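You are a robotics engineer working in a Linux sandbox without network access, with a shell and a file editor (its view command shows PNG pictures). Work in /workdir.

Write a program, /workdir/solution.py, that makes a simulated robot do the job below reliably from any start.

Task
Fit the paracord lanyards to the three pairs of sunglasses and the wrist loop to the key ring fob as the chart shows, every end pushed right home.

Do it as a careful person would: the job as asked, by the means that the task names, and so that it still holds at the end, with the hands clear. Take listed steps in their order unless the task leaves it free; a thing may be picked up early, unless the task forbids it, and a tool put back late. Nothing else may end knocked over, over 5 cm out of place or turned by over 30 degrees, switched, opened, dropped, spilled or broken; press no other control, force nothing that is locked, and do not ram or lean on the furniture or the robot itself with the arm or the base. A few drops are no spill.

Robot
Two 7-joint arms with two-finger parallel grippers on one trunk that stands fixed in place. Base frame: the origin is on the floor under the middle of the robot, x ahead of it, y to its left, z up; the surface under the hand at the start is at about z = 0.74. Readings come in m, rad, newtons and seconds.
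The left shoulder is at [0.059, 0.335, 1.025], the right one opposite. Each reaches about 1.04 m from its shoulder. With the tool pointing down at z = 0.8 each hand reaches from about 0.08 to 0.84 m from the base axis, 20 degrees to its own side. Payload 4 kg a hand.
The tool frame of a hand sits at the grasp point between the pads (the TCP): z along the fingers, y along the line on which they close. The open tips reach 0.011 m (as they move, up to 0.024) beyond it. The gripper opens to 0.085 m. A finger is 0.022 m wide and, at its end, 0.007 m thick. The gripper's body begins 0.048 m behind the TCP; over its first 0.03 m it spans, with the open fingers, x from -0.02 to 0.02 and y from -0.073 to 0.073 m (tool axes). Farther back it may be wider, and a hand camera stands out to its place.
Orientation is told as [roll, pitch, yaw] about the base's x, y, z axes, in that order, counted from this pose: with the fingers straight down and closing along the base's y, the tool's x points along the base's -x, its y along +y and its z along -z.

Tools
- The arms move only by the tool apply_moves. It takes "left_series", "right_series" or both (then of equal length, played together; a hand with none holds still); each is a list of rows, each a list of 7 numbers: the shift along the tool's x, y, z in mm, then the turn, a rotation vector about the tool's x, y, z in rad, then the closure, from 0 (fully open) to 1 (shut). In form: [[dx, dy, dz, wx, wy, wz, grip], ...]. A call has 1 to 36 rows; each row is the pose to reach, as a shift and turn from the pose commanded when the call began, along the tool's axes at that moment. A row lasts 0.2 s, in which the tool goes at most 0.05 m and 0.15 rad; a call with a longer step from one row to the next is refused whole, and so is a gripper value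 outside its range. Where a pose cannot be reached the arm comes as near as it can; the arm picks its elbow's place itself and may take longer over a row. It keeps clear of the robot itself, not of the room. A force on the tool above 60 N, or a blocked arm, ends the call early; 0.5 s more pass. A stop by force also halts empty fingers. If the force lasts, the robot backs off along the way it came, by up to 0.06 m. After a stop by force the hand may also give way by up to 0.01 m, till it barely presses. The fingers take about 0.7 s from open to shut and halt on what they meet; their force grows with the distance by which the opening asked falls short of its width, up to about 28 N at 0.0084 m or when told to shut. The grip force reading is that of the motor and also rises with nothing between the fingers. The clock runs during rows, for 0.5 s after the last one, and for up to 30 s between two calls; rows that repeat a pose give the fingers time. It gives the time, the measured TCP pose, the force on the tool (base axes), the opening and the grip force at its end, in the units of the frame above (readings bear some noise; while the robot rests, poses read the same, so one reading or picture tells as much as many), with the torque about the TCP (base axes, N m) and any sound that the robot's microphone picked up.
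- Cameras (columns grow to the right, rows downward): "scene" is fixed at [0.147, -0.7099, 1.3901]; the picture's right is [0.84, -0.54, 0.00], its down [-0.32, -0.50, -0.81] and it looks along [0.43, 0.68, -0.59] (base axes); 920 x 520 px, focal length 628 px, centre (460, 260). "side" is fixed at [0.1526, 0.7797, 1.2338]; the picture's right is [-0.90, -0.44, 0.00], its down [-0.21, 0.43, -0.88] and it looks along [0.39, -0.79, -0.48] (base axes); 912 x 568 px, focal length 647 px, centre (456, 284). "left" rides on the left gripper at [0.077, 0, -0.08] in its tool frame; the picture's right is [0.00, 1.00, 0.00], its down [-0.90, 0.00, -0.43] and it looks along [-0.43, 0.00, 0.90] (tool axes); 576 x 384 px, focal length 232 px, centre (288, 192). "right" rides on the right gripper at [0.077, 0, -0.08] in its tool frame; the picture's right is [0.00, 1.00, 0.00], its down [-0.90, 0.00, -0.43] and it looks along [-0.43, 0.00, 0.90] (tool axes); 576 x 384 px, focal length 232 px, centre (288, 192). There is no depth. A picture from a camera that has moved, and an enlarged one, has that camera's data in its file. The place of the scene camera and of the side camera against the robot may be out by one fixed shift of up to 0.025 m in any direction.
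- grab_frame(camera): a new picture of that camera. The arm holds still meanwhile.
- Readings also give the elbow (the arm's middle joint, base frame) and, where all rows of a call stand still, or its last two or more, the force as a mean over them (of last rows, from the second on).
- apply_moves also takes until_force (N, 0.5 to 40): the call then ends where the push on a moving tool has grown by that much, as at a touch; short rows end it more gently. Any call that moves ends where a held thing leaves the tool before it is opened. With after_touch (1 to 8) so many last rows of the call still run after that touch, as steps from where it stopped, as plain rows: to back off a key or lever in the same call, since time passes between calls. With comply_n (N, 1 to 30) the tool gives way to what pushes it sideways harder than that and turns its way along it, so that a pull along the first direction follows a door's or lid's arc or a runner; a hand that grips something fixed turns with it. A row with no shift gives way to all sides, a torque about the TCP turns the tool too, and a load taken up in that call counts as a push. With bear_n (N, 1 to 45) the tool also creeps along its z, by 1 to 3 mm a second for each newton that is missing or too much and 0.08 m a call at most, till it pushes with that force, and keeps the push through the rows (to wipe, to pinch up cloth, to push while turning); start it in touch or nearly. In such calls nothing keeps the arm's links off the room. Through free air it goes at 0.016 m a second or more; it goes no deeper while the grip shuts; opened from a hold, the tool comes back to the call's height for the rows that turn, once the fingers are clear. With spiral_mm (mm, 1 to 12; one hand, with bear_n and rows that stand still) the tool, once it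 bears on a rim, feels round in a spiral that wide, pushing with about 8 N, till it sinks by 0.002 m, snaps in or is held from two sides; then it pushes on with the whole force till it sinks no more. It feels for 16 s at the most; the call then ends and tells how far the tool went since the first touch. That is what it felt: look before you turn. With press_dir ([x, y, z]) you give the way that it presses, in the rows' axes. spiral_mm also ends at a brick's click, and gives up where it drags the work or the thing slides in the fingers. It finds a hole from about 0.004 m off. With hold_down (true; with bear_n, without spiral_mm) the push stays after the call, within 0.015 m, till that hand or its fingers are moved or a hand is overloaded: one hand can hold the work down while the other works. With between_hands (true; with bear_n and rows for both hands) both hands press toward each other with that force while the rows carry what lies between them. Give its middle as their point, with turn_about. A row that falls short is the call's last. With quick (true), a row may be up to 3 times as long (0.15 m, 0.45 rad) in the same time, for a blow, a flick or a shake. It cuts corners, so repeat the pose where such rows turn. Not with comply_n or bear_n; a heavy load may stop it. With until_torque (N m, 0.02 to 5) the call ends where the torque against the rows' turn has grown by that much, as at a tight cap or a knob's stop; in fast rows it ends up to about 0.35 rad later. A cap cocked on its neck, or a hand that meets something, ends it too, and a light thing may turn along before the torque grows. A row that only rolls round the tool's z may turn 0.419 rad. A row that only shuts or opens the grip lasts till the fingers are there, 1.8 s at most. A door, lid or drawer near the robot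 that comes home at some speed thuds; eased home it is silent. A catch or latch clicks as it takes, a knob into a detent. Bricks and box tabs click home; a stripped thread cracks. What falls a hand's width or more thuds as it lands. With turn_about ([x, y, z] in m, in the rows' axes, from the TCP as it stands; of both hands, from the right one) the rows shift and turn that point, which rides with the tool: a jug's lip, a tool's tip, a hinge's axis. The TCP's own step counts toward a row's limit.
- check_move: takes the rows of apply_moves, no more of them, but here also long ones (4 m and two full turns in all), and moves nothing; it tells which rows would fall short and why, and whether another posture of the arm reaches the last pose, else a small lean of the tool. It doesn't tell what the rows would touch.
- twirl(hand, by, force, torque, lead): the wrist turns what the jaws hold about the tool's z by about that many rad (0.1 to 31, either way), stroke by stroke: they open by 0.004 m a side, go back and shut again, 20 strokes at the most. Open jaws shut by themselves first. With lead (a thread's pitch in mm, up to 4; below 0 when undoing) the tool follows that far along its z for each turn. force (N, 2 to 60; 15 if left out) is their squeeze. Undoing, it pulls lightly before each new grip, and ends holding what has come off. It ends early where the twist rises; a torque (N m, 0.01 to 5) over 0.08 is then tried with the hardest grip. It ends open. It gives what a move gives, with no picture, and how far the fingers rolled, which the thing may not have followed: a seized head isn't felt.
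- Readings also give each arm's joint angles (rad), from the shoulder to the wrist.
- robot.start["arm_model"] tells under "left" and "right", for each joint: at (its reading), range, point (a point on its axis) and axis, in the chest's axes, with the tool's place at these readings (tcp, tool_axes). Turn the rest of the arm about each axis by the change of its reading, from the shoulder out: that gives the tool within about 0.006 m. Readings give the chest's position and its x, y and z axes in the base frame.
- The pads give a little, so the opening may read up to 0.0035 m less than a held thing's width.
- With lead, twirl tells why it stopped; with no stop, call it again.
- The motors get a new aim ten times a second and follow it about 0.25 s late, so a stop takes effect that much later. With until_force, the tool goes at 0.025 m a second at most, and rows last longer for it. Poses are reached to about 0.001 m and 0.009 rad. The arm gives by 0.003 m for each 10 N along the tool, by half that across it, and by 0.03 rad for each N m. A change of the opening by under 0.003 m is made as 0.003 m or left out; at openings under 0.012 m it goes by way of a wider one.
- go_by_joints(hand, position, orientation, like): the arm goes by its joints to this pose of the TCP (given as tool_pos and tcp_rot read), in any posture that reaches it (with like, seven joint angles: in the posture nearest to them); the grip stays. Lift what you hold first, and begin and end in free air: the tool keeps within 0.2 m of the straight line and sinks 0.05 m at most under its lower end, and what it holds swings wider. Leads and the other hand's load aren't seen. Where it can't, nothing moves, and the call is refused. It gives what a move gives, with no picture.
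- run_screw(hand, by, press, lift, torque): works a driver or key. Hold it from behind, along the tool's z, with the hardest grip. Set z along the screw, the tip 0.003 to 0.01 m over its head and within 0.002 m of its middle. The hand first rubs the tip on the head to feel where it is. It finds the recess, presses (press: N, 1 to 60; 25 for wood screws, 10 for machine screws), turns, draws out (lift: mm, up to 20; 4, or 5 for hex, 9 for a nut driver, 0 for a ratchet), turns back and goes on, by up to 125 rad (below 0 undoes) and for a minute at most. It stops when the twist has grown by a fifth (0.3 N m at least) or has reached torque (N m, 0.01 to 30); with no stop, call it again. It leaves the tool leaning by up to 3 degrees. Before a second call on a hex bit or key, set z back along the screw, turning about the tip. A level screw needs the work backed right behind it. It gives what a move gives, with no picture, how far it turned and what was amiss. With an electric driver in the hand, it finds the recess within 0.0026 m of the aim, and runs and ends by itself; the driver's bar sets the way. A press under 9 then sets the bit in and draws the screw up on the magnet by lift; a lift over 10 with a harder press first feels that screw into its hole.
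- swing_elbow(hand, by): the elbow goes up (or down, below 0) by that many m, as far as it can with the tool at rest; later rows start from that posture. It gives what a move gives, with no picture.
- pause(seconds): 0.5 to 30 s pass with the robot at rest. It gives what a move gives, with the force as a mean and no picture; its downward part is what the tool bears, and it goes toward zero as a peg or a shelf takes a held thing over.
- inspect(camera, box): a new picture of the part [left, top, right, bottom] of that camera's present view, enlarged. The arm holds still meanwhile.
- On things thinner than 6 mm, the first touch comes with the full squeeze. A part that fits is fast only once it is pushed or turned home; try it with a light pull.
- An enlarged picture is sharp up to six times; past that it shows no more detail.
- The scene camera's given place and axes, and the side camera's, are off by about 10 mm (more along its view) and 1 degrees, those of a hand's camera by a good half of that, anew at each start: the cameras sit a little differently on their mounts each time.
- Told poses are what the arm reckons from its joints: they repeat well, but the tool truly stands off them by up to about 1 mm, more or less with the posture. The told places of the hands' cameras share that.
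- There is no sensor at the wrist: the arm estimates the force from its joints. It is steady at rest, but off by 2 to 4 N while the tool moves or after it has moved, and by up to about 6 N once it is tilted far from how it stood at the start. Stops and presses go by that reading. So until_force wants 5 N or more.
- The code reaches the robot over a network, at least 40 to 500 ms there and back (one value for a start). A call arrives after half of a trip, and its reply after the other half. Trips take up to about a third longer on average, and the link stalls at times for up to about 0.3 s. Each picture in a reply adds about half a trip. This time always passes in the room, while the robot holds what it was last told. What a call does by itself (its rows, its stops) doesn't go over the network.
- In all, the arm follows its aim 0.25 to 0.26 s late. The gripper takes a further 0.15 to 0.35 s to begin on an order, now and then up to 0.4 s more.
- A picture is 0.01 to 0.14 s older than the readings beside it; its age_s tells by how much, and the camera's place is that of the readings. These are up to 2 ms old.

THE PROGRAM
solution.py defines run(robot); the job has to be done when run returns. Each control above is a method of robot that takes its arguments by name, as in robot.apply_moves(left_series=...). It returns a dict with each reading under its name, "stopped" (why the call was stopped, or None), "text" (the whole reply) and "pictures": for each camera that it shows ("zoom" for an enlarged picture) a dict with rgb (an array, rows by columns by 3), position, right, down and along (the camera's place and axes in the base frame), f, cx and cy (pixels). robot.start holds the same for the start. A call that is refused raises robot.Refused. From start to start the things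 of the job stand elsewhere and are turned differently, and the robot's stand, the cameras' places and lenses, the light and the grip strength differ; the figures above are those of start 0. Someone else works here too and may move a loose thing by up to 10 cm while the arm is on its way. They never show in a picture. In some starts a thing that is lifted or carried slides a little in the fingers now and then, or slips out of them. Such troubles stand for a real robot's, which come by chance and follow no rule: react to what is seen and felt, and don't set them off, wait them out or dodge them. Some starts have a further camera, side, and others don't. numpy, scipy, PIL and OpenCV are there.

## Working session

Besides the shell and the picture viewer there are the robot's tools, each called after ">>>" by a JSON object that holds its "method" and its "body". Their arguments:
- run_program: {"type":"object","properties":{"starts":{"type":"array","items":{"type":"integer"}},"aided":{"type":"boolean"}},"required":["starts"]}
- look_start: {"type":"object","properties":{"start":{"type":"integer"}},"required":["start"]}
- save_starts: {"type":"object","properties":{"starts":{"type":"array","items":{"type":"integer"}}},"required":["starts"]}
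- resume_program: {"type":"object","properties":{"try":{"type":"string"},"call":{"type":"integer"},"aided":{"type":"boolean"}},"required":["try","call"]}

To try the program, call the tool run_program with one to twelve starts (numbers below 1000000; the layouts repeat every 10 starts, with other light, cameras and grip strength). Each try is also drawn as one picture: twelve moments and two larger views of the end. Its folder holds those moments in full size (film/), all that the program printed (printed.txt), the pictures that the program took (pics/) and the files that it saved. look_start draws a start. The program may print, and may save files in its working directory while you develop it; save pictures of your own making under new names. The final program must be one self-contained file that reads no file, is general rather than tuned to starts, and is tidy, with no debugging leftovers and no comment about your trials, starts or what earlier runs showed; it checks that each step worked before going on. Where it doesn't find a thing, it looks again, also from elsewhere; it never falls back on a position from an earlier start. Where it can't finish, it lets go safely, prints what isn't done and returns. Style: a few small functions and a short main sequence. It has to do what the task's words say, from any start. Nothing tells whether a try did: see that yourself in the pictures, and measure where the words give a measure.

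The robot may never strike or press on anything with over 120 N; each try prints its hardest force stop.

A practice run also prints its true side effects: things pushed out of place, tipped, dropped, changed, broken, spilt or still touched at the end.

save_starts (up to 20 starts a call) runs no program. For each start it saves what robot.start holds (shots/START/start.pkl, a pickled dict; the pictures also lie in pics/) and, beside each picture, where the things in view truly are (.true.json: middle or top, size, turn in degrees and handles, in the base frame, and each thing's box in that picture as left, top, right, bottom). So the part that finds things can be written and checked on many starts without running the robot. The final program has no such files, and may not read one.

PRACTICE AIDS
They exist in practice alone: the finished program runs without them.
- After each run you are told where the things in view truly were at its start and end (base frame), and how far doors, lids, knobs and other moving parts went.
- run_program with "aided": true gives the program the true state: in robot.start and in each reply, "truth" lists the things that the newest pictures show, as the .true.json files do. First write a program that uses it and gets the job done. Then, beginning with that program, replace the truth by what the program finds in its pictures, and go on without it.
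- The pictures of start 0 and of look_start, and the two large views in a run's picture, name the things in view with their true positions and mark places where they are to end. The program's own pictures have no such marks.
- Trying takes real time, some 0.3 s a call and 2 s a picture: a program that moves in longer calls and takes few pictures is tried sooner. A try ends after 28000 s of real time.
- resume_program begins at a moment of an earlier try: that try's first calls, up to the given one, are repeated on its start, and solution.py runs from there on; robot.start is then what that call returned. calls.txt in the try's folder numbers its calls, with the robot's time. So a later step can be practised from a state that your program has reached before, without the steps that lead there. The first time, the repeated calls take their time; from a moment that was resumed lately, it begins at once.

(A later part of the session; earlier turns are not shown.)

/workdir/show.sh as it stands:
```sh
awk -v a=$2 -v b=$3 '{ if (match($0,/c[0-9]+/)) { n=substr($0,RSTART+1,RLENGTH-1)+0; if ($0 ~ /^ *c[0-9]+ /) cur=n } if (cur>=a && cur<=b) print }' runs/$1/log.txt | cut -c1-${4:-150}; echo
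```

```bash
cd /workdir && cat src/g_work.py && ./show.sh 059_start232 395 425 220
```

```text
# ---------------------------------------------------------------- choosing what to take

@dataclass(frozen=True)
class Socket:
    """A hole or an arm's tip, with the kind of end that it takes, on the left (1) or the right (-1) of its nest."""
    colour: str
    kind: str
    side: int

    def frame(self, rack):
        x, y, z = (0, HOLE_Y, HOLE_Z) if self.kind == "plug" else (TIP_X, TIP_Y, TIP_Z)
        return rack.shifted(x, NEST_Y[self.colour] + self.side * y, z)

    def __str__(self):
        return f"{'left' if self.side > 0 else 'right'} {self.colour} {self.kind}"


def inside(rack, points, x_span, y_span):
    """Whether any of the points lies over this part of the rack's frame."""
    x, y, _ = rack.local(points).T
    return np.any((x > x_span[0]) & (x < x_span[1]) & (y > y_span[0]) & (y < y_span[1]))


class Survey:
    """What pictures of several spots show of the table: loose ends, cords and free room."""

    def __init__(self, hand, spots):
        self.hand, self.plans, self.ends = hand, [], []
        self.add(spots)

    def add(self, spots):
        rack = self.hand.rack
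        for x, y in spots:
            plan = self.hand.study(rack.shifted(x, y, RADIUS), 0.28, zoom=2, leans=LEANS[4:] if x > 0.15 else LEANS)
            loose = [end for end in find_ends(plan)
                     if not inside(rack, end.frame.at([0, 0.015, 0.03]), (-0.003, 0.05), (BOARD_Y[-1], BOARD_Y[1]))]
            self.plans.append(plan)
            self.ends = distinct(self.ends + loose)

    def cord(self, colour, points):
        return np.max([plan.read(plan.cords[colour], points) for plan in self.plans], 0)

    def crowding(self, frame, own=None, inner=0.0, outer=0.03):
        """The share of two strips beside the frame's origin that other things take up."""
        ys = np.linspace(inner, outer, 8)
        points = frame.at(np.linspace(-0.012, 0.012, 13)[:, None], np.r_[ys, -ys][None])
        taken = np.max([plan.read(plan.clutter, points) for plan in self.plans], 0) > 0.7
        for end in self.ends:
            if end is not own:
                x, y, _ = end.frame.local(points).transpose(2, 0, 1)
                taken |= (x > 0) & (x < LENGTH[end.kind]) & (np.abs(y) < RADIUS)
        return taken.mean()

    def follow(self, colour, stop):
        """Frames along a cord, 4 mm apart, going backward from a place where it stops."""
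        turns, path = np.linspace(-0.45, 0.45, 19), [stop.shifted(0, turn=np.pi)]
        probe, gap = patch([0.002, 0.004, 0.007, 0.010], [-0.001, 0.001]), 0
        while len(path) < 70 and gap < 4:
            here = path[-1]
            scores = self.cord(colour, placed(np.tile(here.origin, (len(turns), 1)), here.yaw + turns, probe)).mean(1)
            best = np.argmax(scores - 0.5 * turns ** 2)
            gap = gap + 1 if scores[best] < 0.35 else 0
            path.append(here.shifted(0, turn=turns[best]).shifted(0.004))
        return path[:len(path) - gap]

    def paths(self, colour):
        """The cords of this colour, followed from wherever they stop."""
        return [self.follow(colour, stop) for plan in self.plans for stop in cord_stops(plan, colour)]

    def gap(self, path, sockets):
        """How near a path comes to the ends in these sockets, as the pictures show them."""
        rears = [socket.frame(self.hand.rack).at(REAR[socket.kind]) for socket in sockets]
        seen = [plan.view.on_level(plan.view.project(rear), plan.corner[2]) for plan in self.plans for rear in rears]
        return min((np.linalg.norm(frame.origin - place) for frame in path for place in seen), default=np.inf)


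def footprint(frame, xs, ys):
    return frame.at(*np.transpose(patch(xs, ys)))


def near_chart(rack, grip):
    return inside(rack, footprint(grip, [-0.105, -0.03, 0.04], [-0.075, 0, 0.075]), (0.17, 1), (-0.295, 0.23))


def hand_fits(rack, grip):
    """Whether a hand that grips here stays off the board, the sunglasses and the chart."""
    return not (inside(rack, footprint(grip, [-0.012, 0.012], [-0.017, 0, 0.017]), BOARD_X, (BOARD_Y[-1], BOARD_Y[1]))
                or inside(rack, footprint(grip, [-0.014, 0.014], [-0.035, 0, 0.035]), (-0.011, 0.17), (-0.208, 0.208))
                or inside(rack, footprint(grip, [-0.014, 0.014], [-0.043, 0.043]), (0.04, 0.17), (-0.222, 0.222))
                or near_chart(rack, grip))


def grip_frame(end):
    return end.frame.shifted(HOLD[end.kind])


def pickable(hand, survey, end):
    grip = grip_frame(end)
    return (hand.reaches(grip.at(0, 0, 0.1), grip.yaw) and hand_fits(hand.rack, grip)
            and survey.crowding(grip, end, 0.009, 0.017) < 0.02 and not hand.failed_near(grip, 0.005))


@dataclass
class Pinch:
    """A place to pinch a cord. Its frame points along the cord, away from an end that lies `way` behind it."""
    frame: Frame
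    way: float
    yaw: float
    pitch: float
    cost: float


def pinches(hand, survey, ends, paths):
    """The free places on these ends and along these paths."""
    places = [(end.frame.shifted(x, turn=np.pi), -x, end) for end in ends for x in (0.012, 0.018, 0.024)]
    for path in paths:
        for k in range(4, min(len(path) - 3, 36)):
            chord = path[k + 3].origin - path[k - 3].origin
            places.append((Frame(path[k].origin, np.arctan2(chord[1], chord[0])), 0.004 * k, None))
    for frame, way, end in places:
        crowding = survey.crowding(frame, end, 0.009 if end else 0.006, 0.018)
        for yaw in (frame.yaw, frame.yaw + np.pi):
            leans = [pitch for pitch in LEANS if hand.reaches(frame.at(0, 0, 0.1), yaw, pitch)]
            if leans and crowding < 0.3 and hand_fits(hand.rack, Frame(frame.origin, yaw)):
                cost = 5 * crowding + survey.crowding(frame, end, 0.018, 0.03) / 5 + way - leans[0] / 2
                cost += abs(hand.rack.local(frame.origin)[0]) / 3 + hand.failed_near(frame, 0.015)
                yield Pinch(frame, way, hand.wrist_yaw(yaw), leans[0], cost)


def landing_spot(hand, survey, y, farthest=0.22):
    """A free spot in front of the rack, outward of this y, for a cord's trailing end; it points outward."""
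    def cost(offset):
        spot = hand.rack.shifted(offset[0], y + offset[1] * hand.out, turn=hand.out * np.pi / 2)
        crowding = sum(survey.crowding(spot.shifted(x)) for x in (-0.025, 0, 0.025))
        return crowding + abs(offset[0] + 0.075) + 0.5 * abs(offset[1] - 0.17), spot

    offsets = patch(np.arange(-0.115, -0.06, 0.01), np.arange(farthest, min(farthest - 0.05, 0.095), -0.01))
    return min(map(cost, offsets), key=lambda pair: pair[0])[1]


# ---------------------------------------------------------------- handling the cords

def take_end(hand, seen):
    """Look closely at an end and grip it. Gives the height of the tool over the end's axis."""
    spot = grip_frame(seen)
    hand.failed.append(spot.origin)
    plan = hand.study(Frame(spot.origin, hand.wrist_yaw(spot.yaw)), 0.18, CAMERA[0], zoom=3, leans=[0.0])
    end = fit_end(plan, seen.frame, seen.colour, seen.kind)
    if end.score < 0.65:
        raise Trouble(f"the {seen.colour} {seen.kind} is no longer where it lay")
    grip = grip_frame(end)
    hand.move(grip.at(0, 0, 0.06), hand.pose[5] + wrap(grip.yaw - hand.pose[5]))
    if not hand.move(grip.at(0, 0, FINGER - 0.004), step=0.005, rest=1, until_force=8):
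        raise Trouble(f"something is in the way at the {seen.colour} {seen.kind}")
    hand.take()
    check_hold(hand)
    hand.failed.pop()
    return hand.read("tool_pos")[2] - grip.origin[2]


def check_hold(hand):
    if abs(hand.read("width") - 2 * RADIUS) > 0.002:
        raise Trouble("the end is not between the fingers")


def held_shift(hand, socket, height):
    """How far ahead and to the left of its planned place the held end sits. A tilt makes it look longer or shorter."""
    rear = Frame(hand.read("tool_pos") - height * UP, hand.pose[5]).shifted(-HOLD[socket.kind])
    view, (shortest, longest) = hand.look(rear.at(0.014), 4), LEVEL_LENGTH[socket.kind]
    entry = find_entry(view, hand.cast, rear, socket.colour)
    if entry is not None:
        x, y, _ = rear.local(entry)
        if abs(x) < 0.0045 and shortest < find_front(view, hand.cast, rear.shifted(0, y), socket.kind) - x < longest:
            return np.array([x, y])
    raise Trouble(f"the {socket} has slid in the fingers")


def take_cord(hand, choices):
    """Pinch a cord at the best of these places, with the finger tips just off the table."""
    pinch = min(choices, key=lambda pinch: pinch.cost, default=None)
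    if not pinch:
        raise Trouble("no cord lies where it can be taken")
    hand.failed.append(pinch.frame.origin)
    place = pinch.frame.origin - FINGER * tool_axes(0, pinch.pitch, pinch.yaw)[:, 2] - RADIUS * UP
    hand.travel(place + 0.08 * UP, pinch.yaw, 0, pinch.pitch)
    hand.move(place + 0.012 * UP, None, 0, pinch.pitch, step=0.005, until_force=8)
    if not hand.reply["stopped"]:
        hand.shift(-0.016 * UP, step=0.001, until_force=6)
    hand.shift(0.001 * UP)
    hand.take()
    if not 0.0015 < hand.read("width") < 2 * RADIUS + 0.002:
        raise Trouble("the cord is not between the fingers")
    hand.failed.pop()
    return pinch


def lay_out(hand, landing, length, yaw, leaves):
    """Lift a cord clear of the others, and sweep it down so that its other end falls flat on the landing spot.

    The hand does it at this yaw, where this length of cord leaves it in the direction `leaves`.
    """
    rack, hang = hand.rack, length + 0.035
    x, y, _ = rack.local(hand.place)
    hand.shift(0.08 * UP)
    x = next((near for near in x - np.arange(0, 0.3, 0.01) if hand.reaches(rack.at(near, y, hang + 0.045), 0.0)), x)
    hand.move(rack.at(x, y, hang + 0.045))
    over = Frame(landing.origin - 0.018 * heading(leaves), landing.yaw)
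    hand.move(rack.at(rack.local(over.origin)[0], y, hang + 0.045))
    hand.move(over.at(0.03, 0, hang + 0.045), yaw, rest=5)
    for along, height in ((0, 1), (0.39, 0.91), (0.65, 0.75), (0.72, 0.55)):
        hand.move(over.at(0.03 - along * hang, 0, height * hang), step=0.02)


def let_go(hand):
    if hand.opening < OPEN:
        hand.grip(OPEN)
    hand.shift(0.04 * UP, step=0.015)


def put_down(hand, pose):
    """Lay what the hand holds on the table, coming down to this pose, and rise."""
    place, (roll, pitch, yaw) = pose[:3], pose[3:]
    hand.move(np.array([*place[:2], max(hand.place[2], place[2] + 0.03)]), yaw, roll, pitch, step=0.015)
    hand.shift(place + 0.03 * UP - hand.place, step=0.02)
    hand.move(place, yaw, roll, pitch, step=0.005, until_force=8)
    let_go(hand)


def back_out(hand):
    """After a failure: put back what the hand still holds, and go clear."""
    with suppress(Trouble):
        if hand.opening < OPEN and hand.read("width") > 0.0015:
            hand.shift(0.05 * UP, step=0.015)
            put_down(hand, hand.taken_at)
    let_go(hand)
    hand.park()


def loose_pinches(hand, survey, colour):
    """The free places on the cords of this colour that are not yet fitted; best of all near an end."""
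    def beyond_fitted(pinch):
        fitted = [socket for socket in hand.fitted if socket.colour == colour]
        return survey.gap([pinch.frame], fitted) > 0.6 * CORD[colour]

    ends = [end for end in survey.ends if end.colour == colour]
    by_ends = pinches(hand, survey, ends, [survey.follow(colour, end.frame) for end in ends])
    loose = [path for path in survey.paths(colour) if survey.gap(path[:1], hand.fitted) > 0.015]
    return ([pinch for pinch in by_ends if pinch.way < 0.06 or beyond_fitted(pinch)]
            or list(filter(beyond_fitted, pinches(hand, survey, [], loose))))


def fetch_cord(hand, survey, colour, pile):
    """Find a loose cord whose ends do not lie free, and lay it out straight in front of the rack."""
    for x, inward in ((0.26, 0), (0.08, 0.22), (-0.08, 0.44)):
        survey.add([(x, pile - inward * hand.out)])
        choices = loose_pinches(hand, survey, colour)
        if choices:
            break
    pinch = take_cord(hand, choices)
    landing = landing_spot(hand, survey, NEST_Y[colour])
    yaw = hand.wrist_yaw(landing.yaw + pinch.yaw - pinch.frame.yaw)
    lay_out(hand, landing, CORD[colour] - pinch.way, yaw, landing.yaw)
    x, y, _ = hand.rack.local(hand.place)
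    put_down(hand, np.array([*hand.rack.at(np.clip(x, -0.11, -0.065), y, FINGER + 0.002), 0, 0, yaw]))


def free_end(hand, survey, first, end):
    """Lift a half-fitted cord near its loose end, or as far along as it can be traced, and lay that on a free spot."""
    if end:
        path, length = survey.follow(end.colour, end.frame), CORD[end.colour]
    else:
        paths = [min(path, path[::-1], key=lambda way: survey.gap(way[-3:], [first]))
                 for path in survey.paths(first.colour)]
        path = max((path for path in paths if survey.gap(path[-3:], [first]) < 0.04), key=len, default=[])
        length = 0.004 * len(path)
    choices = pinches(hand, survey, [end] if end else [], [path])
    pinch = take_cord(hand, [pinch for pinch in choices if pinch.way < length - 0.13])
    # The piece of cord between the fingers and the fitted end must stay slack.
    height, slack = 0.075 + 0.4 * pinch.way, length - pinch.way - 0.03
    farthest = np.sqrt(max(slack ** 2 - (height - 0.04) ** 2 - 0.06 ** 2, 0.0))
    landing = landing_spot(hand, survey, hand.rack.local(first.frame(hand.rack).origin)[1], min(farthest, 0.22))
    yaw = hand.wrist_yaw(landing.yaw + np.pi + pinch.yaw - pinch.frame.yaw)
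    rack, gently = hand.rack, {"step": 0.005, "until_force": 8}
    hand.shift((height - FINGER) * UP, **gently)
    hand.move(rack.at(rack.local(landing.origin)[0], rack.local(hand.place)[1], height), **gently)
    hand.move(landing.at(0, 0, height), yaw, **gently)
    hand.move(landing.at(-pinch.way - 0.015, 0, FINGER + 0.004), **gently)
    let_go(hand)


def line_up(hand, socket, mouth, height):
    """Bring the held end right in front of its socket. Gives the tool's frame there."""
    start = mouth.shifted(HOLD[socket.kind] - LENGTH[socket.kind] - GAP, 0, height)
    hand.move(start.at(-0.01, 0, 0.03), start.yaw, step=0.015, rest=1)
    check_hold(hand)
    start = start.shifted(*-held_shift(hand, socket, height))
    if not hand.move(start.origin, step=0.005, rest=1, until_force=8):
        raise Trouble(f"something is in the way of the {socket}")
    return start


def push_sleeve(hand, socket, tip, height):
    """Push the sleeve on. A miss swings the sunglasses, so the tip is found anew before a try higher or lower."""
    for rise in (0.0004, 0.0016, -0.0008, 0.0004, 0.0028, -0.002):
        start = line_up(hand, socket, tip.shifted(0, 0, rise), height)
        if hand.shift(0.05 * heading(start.yaw), step=0.0014, until_force=22):
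            hand.move(hand.read("tool_pos"), step=0.005)
        if hand.snapped:
            return
        hand.move(start.at(-0.005), step=0.005)
        tip = see_tip(hand, socket, aside=0.035)


def find_hole(hand, start):
    """Try round the aim for as long as the pin meets the block's face. Gives the aim at which it went in."""
    for y, z in ((0, 0), (0, -1), (0, 1), (1, 0), (-1, 0), (0, -2), (0, 2)):
        aim = start.shifted(0, 0.0015 * y, 0.0015 * z)
        hand.move(aim.origin, step=0.005)
        hand.move(aim.at(GAP + 0.005), step=0.0015, rest=1)
        touching = aim.local(hand.read("tool_pos"))[0]
        # The hand rises a little, so that the plug's shoulder clears the cradle's lip.
        hand.move(aim.at(GAP + 0.011, 0, 0.0012), step=0.001, rest=2)
        if hand.snapped or aim.local(hand.read("tool_pos"))[0] > min(GAP + 0.004, touching + 0.0012):
            return aim
        hand.move(aim.origin, step=0.005)
    raise Trouble("the pin does not find its hole")


def push_plug(hand, socket, hole, height):
    """Press the plug in. The hand sags under the load, so it aims higher and higher till the plug lies level."""
    start = line_up(hand, socket, hole, height)
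    level = start.shifted(0, start.local(find_hole(hand, start).origin)[1])
    for rise in (0.002, 0.004, 0.006, 0.008, 0, -0.002, 0.002):
        hand.move(level.at(GAP + 0.018, 0, rise), step=0.001, rest=2)
        if hand.snapped:
            hand.move(hand.read("tool_pos"), step=0.005)
            return
    hand.move(level.at(-GAP), step=0.001)


def push_home(hand, socket, mouth, height):
    """Push the held end on; it is home when it snaps."""
    hand.snapped = False
    (push_plug if socket.kind == "plug" else push_sleeve)(hand, socket, mouth, height)
    if not hand.snapped:
        raise Trouble(f"the {socket} did not snap home")
    hand.fitted.append(socket)
    let_go(hand)


# ---------------------------------------------------------------- the fob

def seat_block(hand, colour):
    """See that a block or the fob sits in its cradle, whose stops take the push of the plugs."""
    cradle = hand.rack.shifted(0, NEST_Y[colour], BOARD_Z + BLOCK[2])
    for sideways in (0, 0.001, -0.001, 0.002, -0.002, 0, 0):
        block = see_block(hand, colour)
        if np.linalg.norm(block.origin - cradle.origin) < 0.003 and abs(wrap(block.yaw - cradle.yaw)) < 0.07:
            return block
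        grip, turn = np.array([BLOCK[0] / 2, 0, FINGER - 0.005]), hand.out * np.pi / 2
        hand.opening = 0.032
        hand.travel(block.at(*grip) + 0.04 * UP, block.yaw + turn)
        hand.move(block.at(*grip), step=0.005, rest=1, until_force=8)
        hand.take()
        if abs(hand.read("width") - BLOCK[0]) < 0.003:
            with suppress(Trouble):
                hand.shift((0.017 - cradle.local(block.origin)[2]) * UP, step=0.01)
                hand.move(cradle.at(*grip + [0, sideways, 0.017]), cradle.yaw + turn, step=0.01, rest=1)
                hand.shift(-0.022 * UP, step=0.001, until_force=7)
        hand.grip(0.032)
        hand.shift(0.04 * UP, step=0.015)
        hand.opening = OPEN
    raise Trouble(f"the {colour} block does not go into its cradle")


# ---------------------------------------------------------------- the job

def see_tip(hand, socket, aside=0.0):
    """The frame to aim a sleeve at. A push swings the tip outward, so the aim leads one that is swung inward."""
    nominal = socket.frame(hand.rack)
    for height, back in ((0.17, 0.07), (0.17, 0.12), (0.22, 0.05)):
        tip = find_tip(hand.study(nominal.shifted(0, -socket.side * aside), height, back, zoom=3), nominal)
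        if tip:
            inward = socket.side * wrap(tip.yaw - nominal.yaw)
            lead = socket.side * min(0.012 * inward, 0.001)
            return Frame(tip.origin, nominal.yaw).shifted(0, lead) if inward > 0 else tip
    raise Trouble(f"the tip for the {socket} is not in sight")


def see_socket(hand, socket):
    """The frame to aim an end at: an arm's tip, or a hole's mouth. A push sets a block square in its cradle."""
    if socket.kind == "sleeve":
        return see_tip(hand, socket)
    block = seat_block(hand, socket.colour)
    return Frame(block.at(0, socket.side * HOLE_Y, 0.0003 - BLOCK[2] / 2), hand.rack.yaw)


def fit_first_end(hand, sockets):
    """Take a loose cord by one end and push that home in one of its two sockets. Gives that socket."""
    rack, colour, pile = hand.rack, sockets[0].colour, BOARD_Y[hand.out] + 0.1 * hand.out
    survey = Survey(hand, [(-0.08, pile - 0.22 * hand.out), (-0.08, pile), (0.1, pile)])
    choices = [(end, socket) for end in survey.ends for socket in sockets
               if (end.colour, end.kind) == (colour, socket.kind) and pickable(hand, survey, end)]
    if not choices:
        fetch_cord(hand, survey, colour, pile)
        return None
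    end, socket = min(choices, key=lambda choice: np.linalg.norm(choice[0].frame.origin - choice[1].frame(rack).origin)
                      + 0.15 * sockets.index(choice[1]))
    mouth = see_socket(hand, socket)
    landing = landing_spot(hand, survey, rack.local(mouth.origin)[1])
    height = take_end(hand, end)
    lay_out(hand, landing, CORD[colour], rack.yaw, rack.yaw + np.pi)
    push_home(hand, socket, mouth, height)
    return socket


def find_free_end(hand, socket, first):
    """Look for the end whose cord leads to the first socket. Gives the survey, and that end or None."""
    survey, y = Survey(hand, []), hand.rack.local(first.frame(hand.rack).origin)[1]
    last_cord = socket.colour == "yellow" or socket.side == hand.out
    for x, outward in ((-0.08, 0.115), (-0.08, 0.22), (-0.08, -0.05), (0.04, 0.17)):
        survey.add([(x, y + outward * hand.out)])
        gaps = [(survey.gap(survey.follow(end.colour, end.frame), [first]), end) for end in survey.ends
                if (end.colour, end.kind) == (socket.colour, socket.kind)]
        gap, end = min(gaps, key=lambda pair: pair[0], default=(np.inf, None))
        if end and (gap < 0.06 or last_cord):
            return survey, end
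    return survey, None


def fit_second_end(hand, socket, first):
    """Push the free end of a half-fitted cord home."""
    survey, end = find_free_end(hand, socket, first)
    if not (end and pickable(hand, survey, end)):
        free_end(hand, survey, first, end)
        return None
    mouth = see_socket(hand, socket)
    height = take_end(hand, end)
    hand.shift(0.05 * UP, step=0.015)
    push_home(hand, socket, mouth, height)
    return socket


def persist(step, hand, *arguments):
    """Repeat a step till it gives its result, letting go safely after each failure."""
    for _ in range(8):
        try:
            result = step(hand, *arguments)
            if result:
                return result
        except Trouble as trouble:
            print(f"{hand.side} hand: {trouble}")
            back_out(hand)
    raise Trouble("too many tries")


def cords_of(hand, colour):
    """The two sockets of each cord of this colour, from the middle of the rack outward."""
    inner, outer = -hand.out, hand.out
    if colour == "yellow":
        return [[Socket(colour, "plug", inner), Socket(colour, "plug", outer)]]
    return [[Socket(colour, "sleeve", inner), Socket(colour, "plug", inner)],
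            [Socket(colour, "plug", outer), Socket(colour, "sleeve", outer)]]


def fit_cords(hand, colour):
    for sockets in cords_of(hand, colour):
        first = persist(fit_first_end, hand, sockets)
        persist(fit_second_end, hand, sockets[1 - sockets.index(first)], first)


def do_side(hand, rack, colours):
    persist(get_ready, hand, rack)
    if "yellow" in colours:
        with suppress(Trouble):
            seat_block(hand, "yellow")
    for colour in colours:
        with suppress(Trouble):
            fit_cords(hand, colour)


def run(robot):
    work = {Hand(robot, "left"): ("blue", "orange"), Hand(robot, "right"): ("green", "yellow")}
    for hand in work:
        hand.park()
    try:
        rack = find_rack(work)
    except Trouble as trouble:
        print(f"Nothing is fitted: {trouble}")
        return
    for hand, colours in work.items():
        with suppress(Trouble):
            do_side(hand, rack, colours)
        hand.park()
    left_over = [str(socket) for hand, colours in work.items() for colour in colours
                 for sockets in cords_of(hand, colour) for socket in sockets if socket not in hand.fitted]
    print("Not fitted: " + ", ".join(left_over) if left_over else "All ends are home.")
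c399 < see_tip F[ -11.8 -199.8   40. ]0
c399 < see_socket F[ -11.8 -199.8   40. ]0
   c403 t746 move r [-115.6 -377.5   25.3] err [-0.2 -0.3  0.4] yaw-1.61 w18.0 F [ 0.5 -1.3 -1.6] 
c405 > push_home (right green sleeve, F[ -11.8 -199.8   40. ]0, 19.4)
   held [0.5 0.7] h19.4
   c408 t755 move r [ -37.9 -199.9   59.6] err [-0.4 -0.6  0.2] yaw-0.00 w12.0 F [-0.5 -1.9 -1.9] 
c408 < line_up F[ -38.3 -200.5   59.8]0
   c409 t763 move r [   9.8 -198.9   59.6] err [ 1.9 -1.6  0.2] yaw-0.00 w12.0 F [-3.2  0.9 -1.6] 
!! right hand: the tip for the right green sleeve is not in sight
c418 > back_out ()
   c422 t784 move r [-115.6 -377.2   25.6] err [-0.2 -0.6  0.1] yaw-1.61 w12.0 F [2.2 1.1 1.1] 
```

```bash
cd /workdir && ls src runs | tail -40 && cat src/a_core.py src/d_targets.py
```

```text
053_start220
053_start221
053_start222
053_start223
053_start224
053_start225
053_start226
053_start227
053_start228
053_start229
054_start202
054_start206
054_start208
055_start206
056_start202
057_start208
058_start202
058_start206
058_start208
058_start209
059_start230
059_start231
059_start232
059_start233
059_start234
059_start235
059_start236
059_start237
059_start238
059_start239

src:
a_core.py
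b_cal.py
c_ends.py
d_targets.py
e_hand.py
f_setup.py
g_work.py
z_debug.py
"""Fit the lanyards to three pairs of sunglasses and the wrist loop to the key ring fob.

Each hand calibrates its camera, measures the rack and fits the cords that lie on its side. It takes a
cord by one end, lays it out in front of the rack and pushes that end home; then the other end follows.
As on the chart, a lanyard joins an arm's tip to the nearer hole in the block of its own colour.
Lengths are in metres and angles in radians.
"""
from contextlib import suppress
from dataclasses import dataclass

import cv2
import numpy as np
from scipy.ndimage import median_filter
from scipy.optimize import least_squares
from scipy.spatial.transform import Rotation

UP = np.array([0.0, 0.0, 1.0])
TABLE_Z = 0.74

# The rack, in its own frame: the origin on the table under the middle of the blue block's face,
# x the way the ends are pushed on, y to the left. Holes and tips lie to either side of a nest's middle.
NEST_Y = {"orange": 0.148, "blue": 0.0, "green": -0.148, "yellow": -0.254}
BOARD_X, BOARD_Y, BOARD_Z = (-0.004, 0.17), {1: 0.22, -1: -0.286}, 0.012
BLOCK = (0.022, 0.042, 0.016)
HOLE_Y, HOLE_Z = 0.0125, 0.020
TIP_X, TIP_Y, TIP_Z = -0.009, 0.056, 0.040

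# The cords and their ends. Distances along an end count from where the cord enters it.
CORD = {"orange": 0.272, "blue": 0.272, "green": 0.272, "yellow": 0.25}
RADIUS = 0.006
LENGTH = {"plug": 0.030, "sleeve": 0.033}
OUTLINE = {"plug": [(0, 0.004), (0.0047, 0.006), (0.0212, 0.006), (0.0214, 0.0028), (0.028, 0.0028), (0.030, 0.0018)],
           "sleeve": [(0, 0.004), (0.007, 0.006), (0.033, 0.006)]}
HOLD = {"plug": 0.0045, "sleeve": 0.013}  # where the fingers grip an end
LEVEL_LENGTH = {"plug": (0.0285, 0.0321), "sleeve": (0.030, 0.035)}  # how long an end looks that is held level
REAR = {"plug": -0.0212, "sleeve": -0.0155}  # where a fitted end begins, from its hole or tip
GAP = 0.006  # between an end and its hole or tip before the push

# The hands.
CAMERA = np.array([0.077, 0.0, -0.08])  # in the tool's frame
FINGER = 0.0237  # from the tool's point to the tips of the nearly shut fingers
OPEN = 0.018  # wide enough for an end, and narrow enough for the room beside it
CLEAR_Z = 0.11  # the height that clears the rack
LEANS = (0.0, -0.1, -0.2, -0.3, -0.4, -0.5)
POSTURE = [-0.2, 0.7, -0.7, 1.6, 0.5, 1.1, 2.4]

# Hue and its spread in degrees, and the least saturation.
CORD_HUES = {"orange": (13, 9, 0.48), "yellow": (48, 11, 0.52), "green": (109, 30, 0.33), "blue": (224, 20, 0.38)}
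BLOCK_HUES = {"orange": (12, 13, 0.33), "yellow": (54, 16, 0.44), "green": (110, 36, 0.22), "blue": (224, 24, 0.26)}
WOOD_HUE = (33, 19, 0.27)
LEAST_SCORE = {"plug": 0.76, "sleeve": 0.6}  # for an outline to count as an end


class Trouble(Exception):
    """A step did not work."""


def wrap(angle):
    return (angle + np.pi) % (2 * np.pi) - np.pi


def heading(yaw):
    return np.array([np.cos(yaw), np.sin(yaw), 0.0])


@dataclass
class Frame:
    """A level frame: a place, and a turn about the vertical."""
    origin: np.ndarray
    yaw: float

    def at(self, x, y=0.0, z=0.0):
        x, y, z = (np.asarray(v, float)[..., None] for v in (x, y, z))
        return self.origin + x * heading(self.yaw) + y * heading(self.yaw + np.pi / 2) + z * UP

    def local(self, points):
        return (points - self.origin) @ np.column_stack([heading(self.yaw), heading(self.yaw + np.pi / 2), UP])

    def shifted(self, x, y=0.0, z=0.0, turn=0.0):
        return Frame(self.at(x, y, z), self.yaw + turn)


# ---------------------------------------------------------------- pictures

class View:
    """A picture and its camera, corrected by the error of the camera's mount."""

    def __init__(self, picture, mount):
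        told = np.column_stack([picture["right"], picture["down"], picture["along"]])
        self.picture = picture
        self.rgb = picture["rgb"]
        self.position = picture["position"] + told @ mount[:3]
        self.axes = told @ Rotation.from_rotvec(mount[3:]).as_matrix()
        self.f = picture["f"]
        self.centre = np.array([picture["cx"], picture["cy"]]) - 0.5

    def project(self, points):
        seen = (points - self.position) @ self.axes
        return self.centre + self.f * seen[..., :2] / np.maximum(seen[..., 2:], 1e-6)

    def rays(self, pixels):
        slopes = (np.asarray(pixels, float) - self.centre) / self.f
        rays = np.concatenate([slopes, np.ones_like(slopes[..., :1])], -1) @ self.axes.T
        return rays / np.linalg.norm(rays, axis=-1, keepdims=True)

    def on_level(self, pixels, z):
        rays = self.rays(pixels)
        return self.position + rays * (z - self.position[2]) / rays[..., 2:]

    def sample(self, points):
        """The colours at a grid of points, and which of them the picture shows above the fingers."""
        pixels = self.project(points).astype(np.float32)
        height, width = self.rgb.shape[:2]
        lowest = min(height - 1, self.centre[1] + 0.13 * self.f)
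        shown = ((pixels >= 0) & (pixels <= [width - 1, lowest])).all(-1)
        colours = cv2.remap(self.rgb.astype(np.float32), pixels, None, cv2.INTER_LINEAR,
                            borderMode=cv2.BORDER_REPLICATE)
        return colours, shown


def grid(frame, x_span, y_span, pitch):
    """Points in the frame's plane; rows run along its x and columns along its y."""
    xs = np.arange(x_span[0], x_span[1] + pitch / 2, pitch)
    ys = np.arange(y_span[0], y_span[1] + pitch / 2, pitch)
    return frame.at(xs[:, None], ys[None, :])


def colour_cast(rgb):
    """The camera's colour for grey, taken from the mat: the brightest pale thing that is not overexposed."""
    pixels = rgb[:220:2, ::2].reshape(-1, 3).astype(np.float32) + 1
    pale = pixels[(pixels.min(1) > 0.62 * pixels.max(1)) & (pixels.max(1) < 253)]
    if not len(pale):
        return np.ones(3, np.float32)
    mat = pale[pale[:, 1] >= 0.8 * np.percentile(pale[:, 1], 95)]
    return np.median(mat / mat.mean(1, keepdims=True), 0)


def ramp(values, low, high):
    return np.clip((values - low) / (high - low), 0, 1)


def hsv(image):
    return cv2.cvtColor(image / np.float32(255), cv2.COLOR_RGB2HSV)


def tint(image, middle, spread, least):
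    """How much each pixel of a white-balanced image has this hue and saturation, from 0 to 1."""
    hue, saturation, value = cv2.split(hsv(image))
    off = np.abs((hue - middle + 180) % 360 - 180)
    return ramp(off, 1.2 * spread, 0.7 * spread) * ramp(saturation, least - 0.1, least + 0.1) * ramp(value, 0.08, 0.18)


def peak(scores):
    return np.unravel_index(np.argmax(scores), scores.shape)


def spot_rack(view):
    """The rack's frame, from the row of coloured blocks on its wooden board, or None."""
    pitch, best, rack, cast = 0.002, 0.45, None, colour_cast(view.rgb)
    for yaw in np.radians(np.arange(-12, 12.1, 1.0)):
        points = grid(Frame(UP * (TABLE_Z + BOARD_Z + BLOCK[2]), yaw), (0.25, 0.85), (-0.45, 0.45), pitch)
        image = view.sample(points)[0] / cast
        blocks = []
        for colour in ("orange", "blue", "green"):
            shade = tint(image, *BLOCK_HUES[colour])
            block = cv2.blur(shade, (21, 11)) - cv2.blur(shade, (41, 21))
            blocks.append(np.roll(block, -round(NEST_Y[colour] / pitch), 1) / 0.75)
        board = np.roll(cv2.blur(tint(image, *WOOD_HUE), (201, 25)), -25, 0)
        score = (np.mean(blocks, 0) + np.min(blocks, 0)) / 2 * ramp(board, 0.1, 0.3)
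        if score.max() > best:
            best = score.max()
            rack = Frame(points[peak(score)], yaw).shifted(-BLOCK[0] / 2, 0, -BOARD_Z - BLOCK[2])
    return rack


# ---------------------------------------------------------------- finding the blocks and the arms' tips

def find_block(plan, colour, yaw):
    """The frame at the top of a block's or the fob's face, from its sides and its far edge, or None."""
    solid = cv2.blur(tint(plan.image, *BLOCK_HUES[colour]) * plan.shown, (60, 36))
    middle = Frame(plan.points[peak(solid)], yaw)
    # The exposure shifts the colour, so it is taken from the most vivid part of the block itself.
    own = hsv(plan.read(plan.image, grid(middle, (-0.011, 0.011), (-0.021, 0.021), 0.001))).reshape(-1, 3)
    hue, saturation, _ = np.median(own[own[:, 1] >= np.percentile(own[:, 1], 70)], 0)
    shade = tint(plan.image, hue, 0.62 * BLOCK_HUES[colour][1], 0.65 * saturation) * plan.shown

    def along_rim(origins, yaws, margin):
        depth, half = BLOCK[0] / 2 + margin, BLOCK[1] / 2 - 0.0003 + margin
        rim = patch(np.linspace(-0.008, 0.007, 8), [-half, half]) + patch([depth], np.linspace(-0.017, 0.017, 16))
        return plan.read(shade, placed(origins, yaws, rim)).mean(1)

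    def score(*poses):
        return sum(along_rim(*poses, -margin) - along_rim(*poses, margin) for margin in (0.0004, 0.0012)) / 2

    middle, best = best_pose(score, middle, [(0.009, 19, 1.55, 63), (0.001, 9, 0.05, 11), (0.0003, 7, 0.015, 7)])
    whole = plan.read(plan.shown, middle.at([[-0.014], [0.014]], [[-0.024, 0.024]])).min()
    return middle.shifted(-BLOCK[0] / 2) if solid.max() > 0.45 and best > 0.4 and whole > 0.99 else None


def find_tip(plan, guess):
    """The frame at the tip of a sunglasses' arm, where a narrow stripe over the board ends, or None."""
    board = median_filter(plan.log, size=(1, 45, 1))
    stripe = ramp(np.linalg.norm(plan.log - board, axis=2), 0.2, 0.5)
    shaft, before = np.linspace(0.004, 0.016, 9), [-0.0006, -0.0012, -0.002, -0.004, -0.007]

    def score(*poses):
        def cover(xs, ys):
            return plan.read(stripe, placed(*poses, patch(xs, ys))).reshape(-1, len(xs), len(ys))

        return (cover(shaft, np.linspace(-0.002, 0.002, 5)).mean((1, 2))
                - cover(shaft, [-0.004, -0.003, 0.003, 0.004]).mean((1, 2))
                + cover([0.0006, 0.0012, 0.002, 0.003], [-0.0006, 0.0006]).mean((1, 2))
                - cover(before, np.linspace(-0.003, 0.003, 7)).max(2).mean(1)) / 2

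    frame, best = best_pose(score, guess, [(0.018, 46, 0.16, 5), (0.001, 7, 0.06, 7), (0.0003, 5, 0.015, 3)])
    return frame if best > 0.75 else None
```

```bash
cd /workdir && python3 mont.py v/m.png 3 0.6 runs/059_start232/d39[6-9]_see_tip.jpg runs/059_start232/d41[3-9]_see_tip.jpg runs/059_start234/d49[3-9]_see_tip.jpg; ls runs/059_start232/ | grep -E "^(d|h)(39|40|41|42|43)"; cat src/e_hand.py; cat runs/059_start232/calls.txt | sed -n 400,432p | cut -c1-200
```

```text
d397_add.jpg
d399_see_tip.jpg
d401_take_end.jpg
d414_see_tip.jpg
d416_see_tip.jpg
d418_see_tip.jpg
d430_add.jpg
d432_see_tip.jpg
d434_take_end.jpg
h407.jpg


# ---------------------------------------------------------------- the hands

def tool_axes(roll, pitch, yaw):
    return Rotation.from_euler("xyz", [roll, pitch, yaw]).as_matrix() @ np.diag([-1.0, 1.0, -1.0])


class Hand:
    """One arm with its gripper and camera. A pose is x, y, z, roll, pitch and an unwrapped yaw."""

    def __init__(self, robot, side):
        self.robot, self.side = robot, side
        self.out = 1 if side == "left" else -1
        self.shoulder = np.array(robot.start["chest position"]) + [0.059, 0.335 * self.out, 0]
        self.reply = robot.start
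        self.pose = np.array([*self.read("tool_pos"), *self.read("tcp_rot")])
        self.opening, self.snapped, self.taken_at = OPEN, False, None
        self.mount = np.zeros(6)
        self.rack = None
        self.first_picture, self.first_pose = robot.start["pictures"][side], self.pose.copy()
        self.cast = np.ones(3, np.float32)
        self.fitted, self.failed = [], []

    def read(self, name):
        return np.array(self.reply[f"{self.side}_{name}"])

    @property
    def place(self):
        return self.pose[:3]

    def wrist_yaw(self, yaw):
        """The same heading, within the range that this wrist turns through."""
        return self.out * ((self.out * yaw + 0.5) % (2 * np.pi) - 0.5)

    def reaches(self, place, yaw, pitch=0.0):
        to_wrist = place - 0.31 * tool_axes(0, pitch, yaw)[:, 2] - self.shoulder
        return np.linalg.norm(to_wrist) < 0.695 and np.linalg.norm(to_wrist[:2]) > 0.245

    def failed_near(self, frame, distance):
        """Whether a grip has already failed this near a frame."""
        return any(np.linalg.norm(frame.origin - place) < distance for place in self.failed)

    def play(self, poses, **options):
        axes = tool_axes(*self.pose[3:])
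        rows = [[*(1000 * axes.T @ (pose[:3] - self.place)),
                 *Rotation.from_matrix(axes.T @ tool_axes(*pose[3:])).as_rotvec(),
                 1 - self.opening / 0.085] for pose in poses]
        try:
            self.reply = self.robot.apply_moves(**{f"{self.side}_series": np.array(rows).tolist()}, **options)
        except self.robot.Refused as refusal:
            raise Trouble(f"a move was refused: {refusal}") from None
        self.pose = np.array(poses[-1])
        self.snapped |= "snap" in self.reply["text"]
        fell_short = np.abs(self.lag()[3:]).max() > 0.08 or "out of reach" in self.reply["text"]
        arrived = not (self.reply["stopped"] or fell_short)
        if not arrived:
            self.pose -= self.lag()
        if "left the tool" in (self.reply["stopped"] or ""):
            raise Trouble("the thing slipped out of the fingers")
        return arrived

    def lag(self):
        """The commanded pose less the measured one."""
        return np.array([*(self.place - self.read("tool_pos")), *wrap(self.pose[3:] - self.read("tcp_rot"))])

    def move(self, place, yaw=None, roll=0.0, pitch=0.0, step=0.035, rest=0, **options):
        """Go in a straight line; tells whether the hand got there."""
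        goal = np.array([*place, roll, pitch, self.pose[5] if yaw is None else yaw])
        turn = np.linalg.norm(goal[3:] - self.pose[3:])
        count = int(max(1, np.ceil(np.linalg.norm(goal[:3] - self.place) / step), np.ceil(turn / 0.13)))
        poses = [*np.linspace(self.pose, goal, count + 1)[1:], *[goal] * rest]
        batch = 20 if turn > 2.5 else 36
        return all(self.play(poses[k:k + batch], **options) for k in range(0, len(poses), batch))

    def shift(self, offset, **options):
        return self.move(self.place + offset, None, *self.pose[3:5], **options)

    def grip(self, opening):
        self.opening = opening
        self.play([self.pose])

    def take(self):
        """Shut the fingers, and remember where, so that the thing can be put back."""
        self.taken_at = self.pose.copy()
        self.grip(0)

    def travel(self, place, yaw, roll=0.0, pitch=0.0):
        """Go above the things on the table, and round the chart that stands behind the rack."""
        start, goal = self.rack.local(self.place), self.rack.local(place)
        if start[2] < CLEAR_Z:
            self.shift((CLEAR_Z - start[2]) * UP)
        (near, _), (far, far_yaw) = sorted([(start, self.pose[5]), (goal, yaw)], key=lambda pair: pair[0][0])
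        if far[0] > 0.1:
            self.move(self.rack.at(min(near[0], 0.05), far[1], max(near[2], CLEAR_Z)), far_yaw)
        arrived = self.move(place, yaw, roll, pitch, rest=1)
        # A stop leaves the commanded pose unknown; in free air it is the measured one, but for a little noise.
        lag = self.lag()
        self.pose -= lag * np.where(np.abs(lag) > [0.0015] * 3 + [0.015] * 3, 1.0, 0.3)
        return arrived

    def hover(self, spot, height, back, roll=0.0, leans=LEANS):
        """Bring the camera this high over a spot and this far behind it, leaning as far as the reach needs."""
        for pitch in leans:
            place = spot.origin + tool_axes(roll, pitch, spot.yaw) @ ([back, 0, -height] - CAMERA)
            if self.reaches(place, spot.yaw, pitch):
                break
        return self.travel(place, spot.yaw, roll, pitch)

    def look(self, at=None, zoom=1.0):
        """A new picture, enlarged round a point if one is given."""
        if at is None:
            return View(self.robot.grab_frame(camera=self.side)["pictures"][self.side], self.mount)
        in_tool = tool_axes(*self.pose[3:]).T @ (at - self.place)
        as_at_first = self.first_pose[:3] + tool_axes(*self.first_pose[3:]) @ in_tool
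        whole = View(self.first_picture, self.mount)
        full = np.array(whole.rgb.shape[1::-1])
        size = (full / zoom).round()
        corner = np.clip(whole.project(as_at_first) - size / 2, 0, full - size).round()
        box = [int(v) for v in (*corner, *(corner + size))]
        return View(self.robot.inspect(camera=self.side, box=box)["pictures"]["zoom"], self.mount)

    def study(self, spot, height=0.17, back=0.05, zoom=2.5, leans=LEANS):
        """The plan of what lies round a spot, at the spot's level."""
        self.hover(spot, height, back, leans=leans)
        return Plan(self.look(spot.origin, zoom), self.cast, spot.origin[2])

    def park(self):
        """Go to one side, high up, and take the posture from which the whole work is in reach."""
        place = np.array([0.45, 0.36 * self.out, 1.05])
        with suppress(Trouble, self.robot.Refused):
            if self.rack:
                self.travel(place, 0.0)
            self.reply = self.robot.go_by_joints(hand=self.side, position=place.tolist(), orientation=[0, 0, 0],
                                                 like=POSTURE)
            self.pose = np.array([*self.read("tool_pos"), *self.read("tcp_rot")])
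400 741.1 s apply_moves
401 741.4 s inspect
402 742.9 s apply_moves
403 745.6 s apply_moves
404 747.0 s apply_moves
405 748.6 s apply_moves
406 752.1 s apply_moves
407 752.4 s inspect
408 754.8 s apply_moves
409 762.8 s apply_moves
410 763.7 s apply_moves
411 766.6 s apply_moves
412 767.8 s apply_moves
413 769.2 s apply_moves
414 769.4 s inspect
415 771.0 s apply_moves
416 771.3 s inspect
417 773.0 s apply_moves
418 773.3 s inspect
419 775.2 s apply_moves
420 779.3 s apply_moves
421 781.9 s apply_moves
422 784.0 s apply_moves
423 785.7 s apply_moves
424 787.0 s apply_moves
425 788.4 s apply_moves
426 789.4 s apply_moves
427 793.0 s apply_moves
428 794.2 s go_by_joints
429 796.1 s apply_moves
430 796.3 s inspect
431 798.8 s apply_moves
432 799.0 s inspect
```

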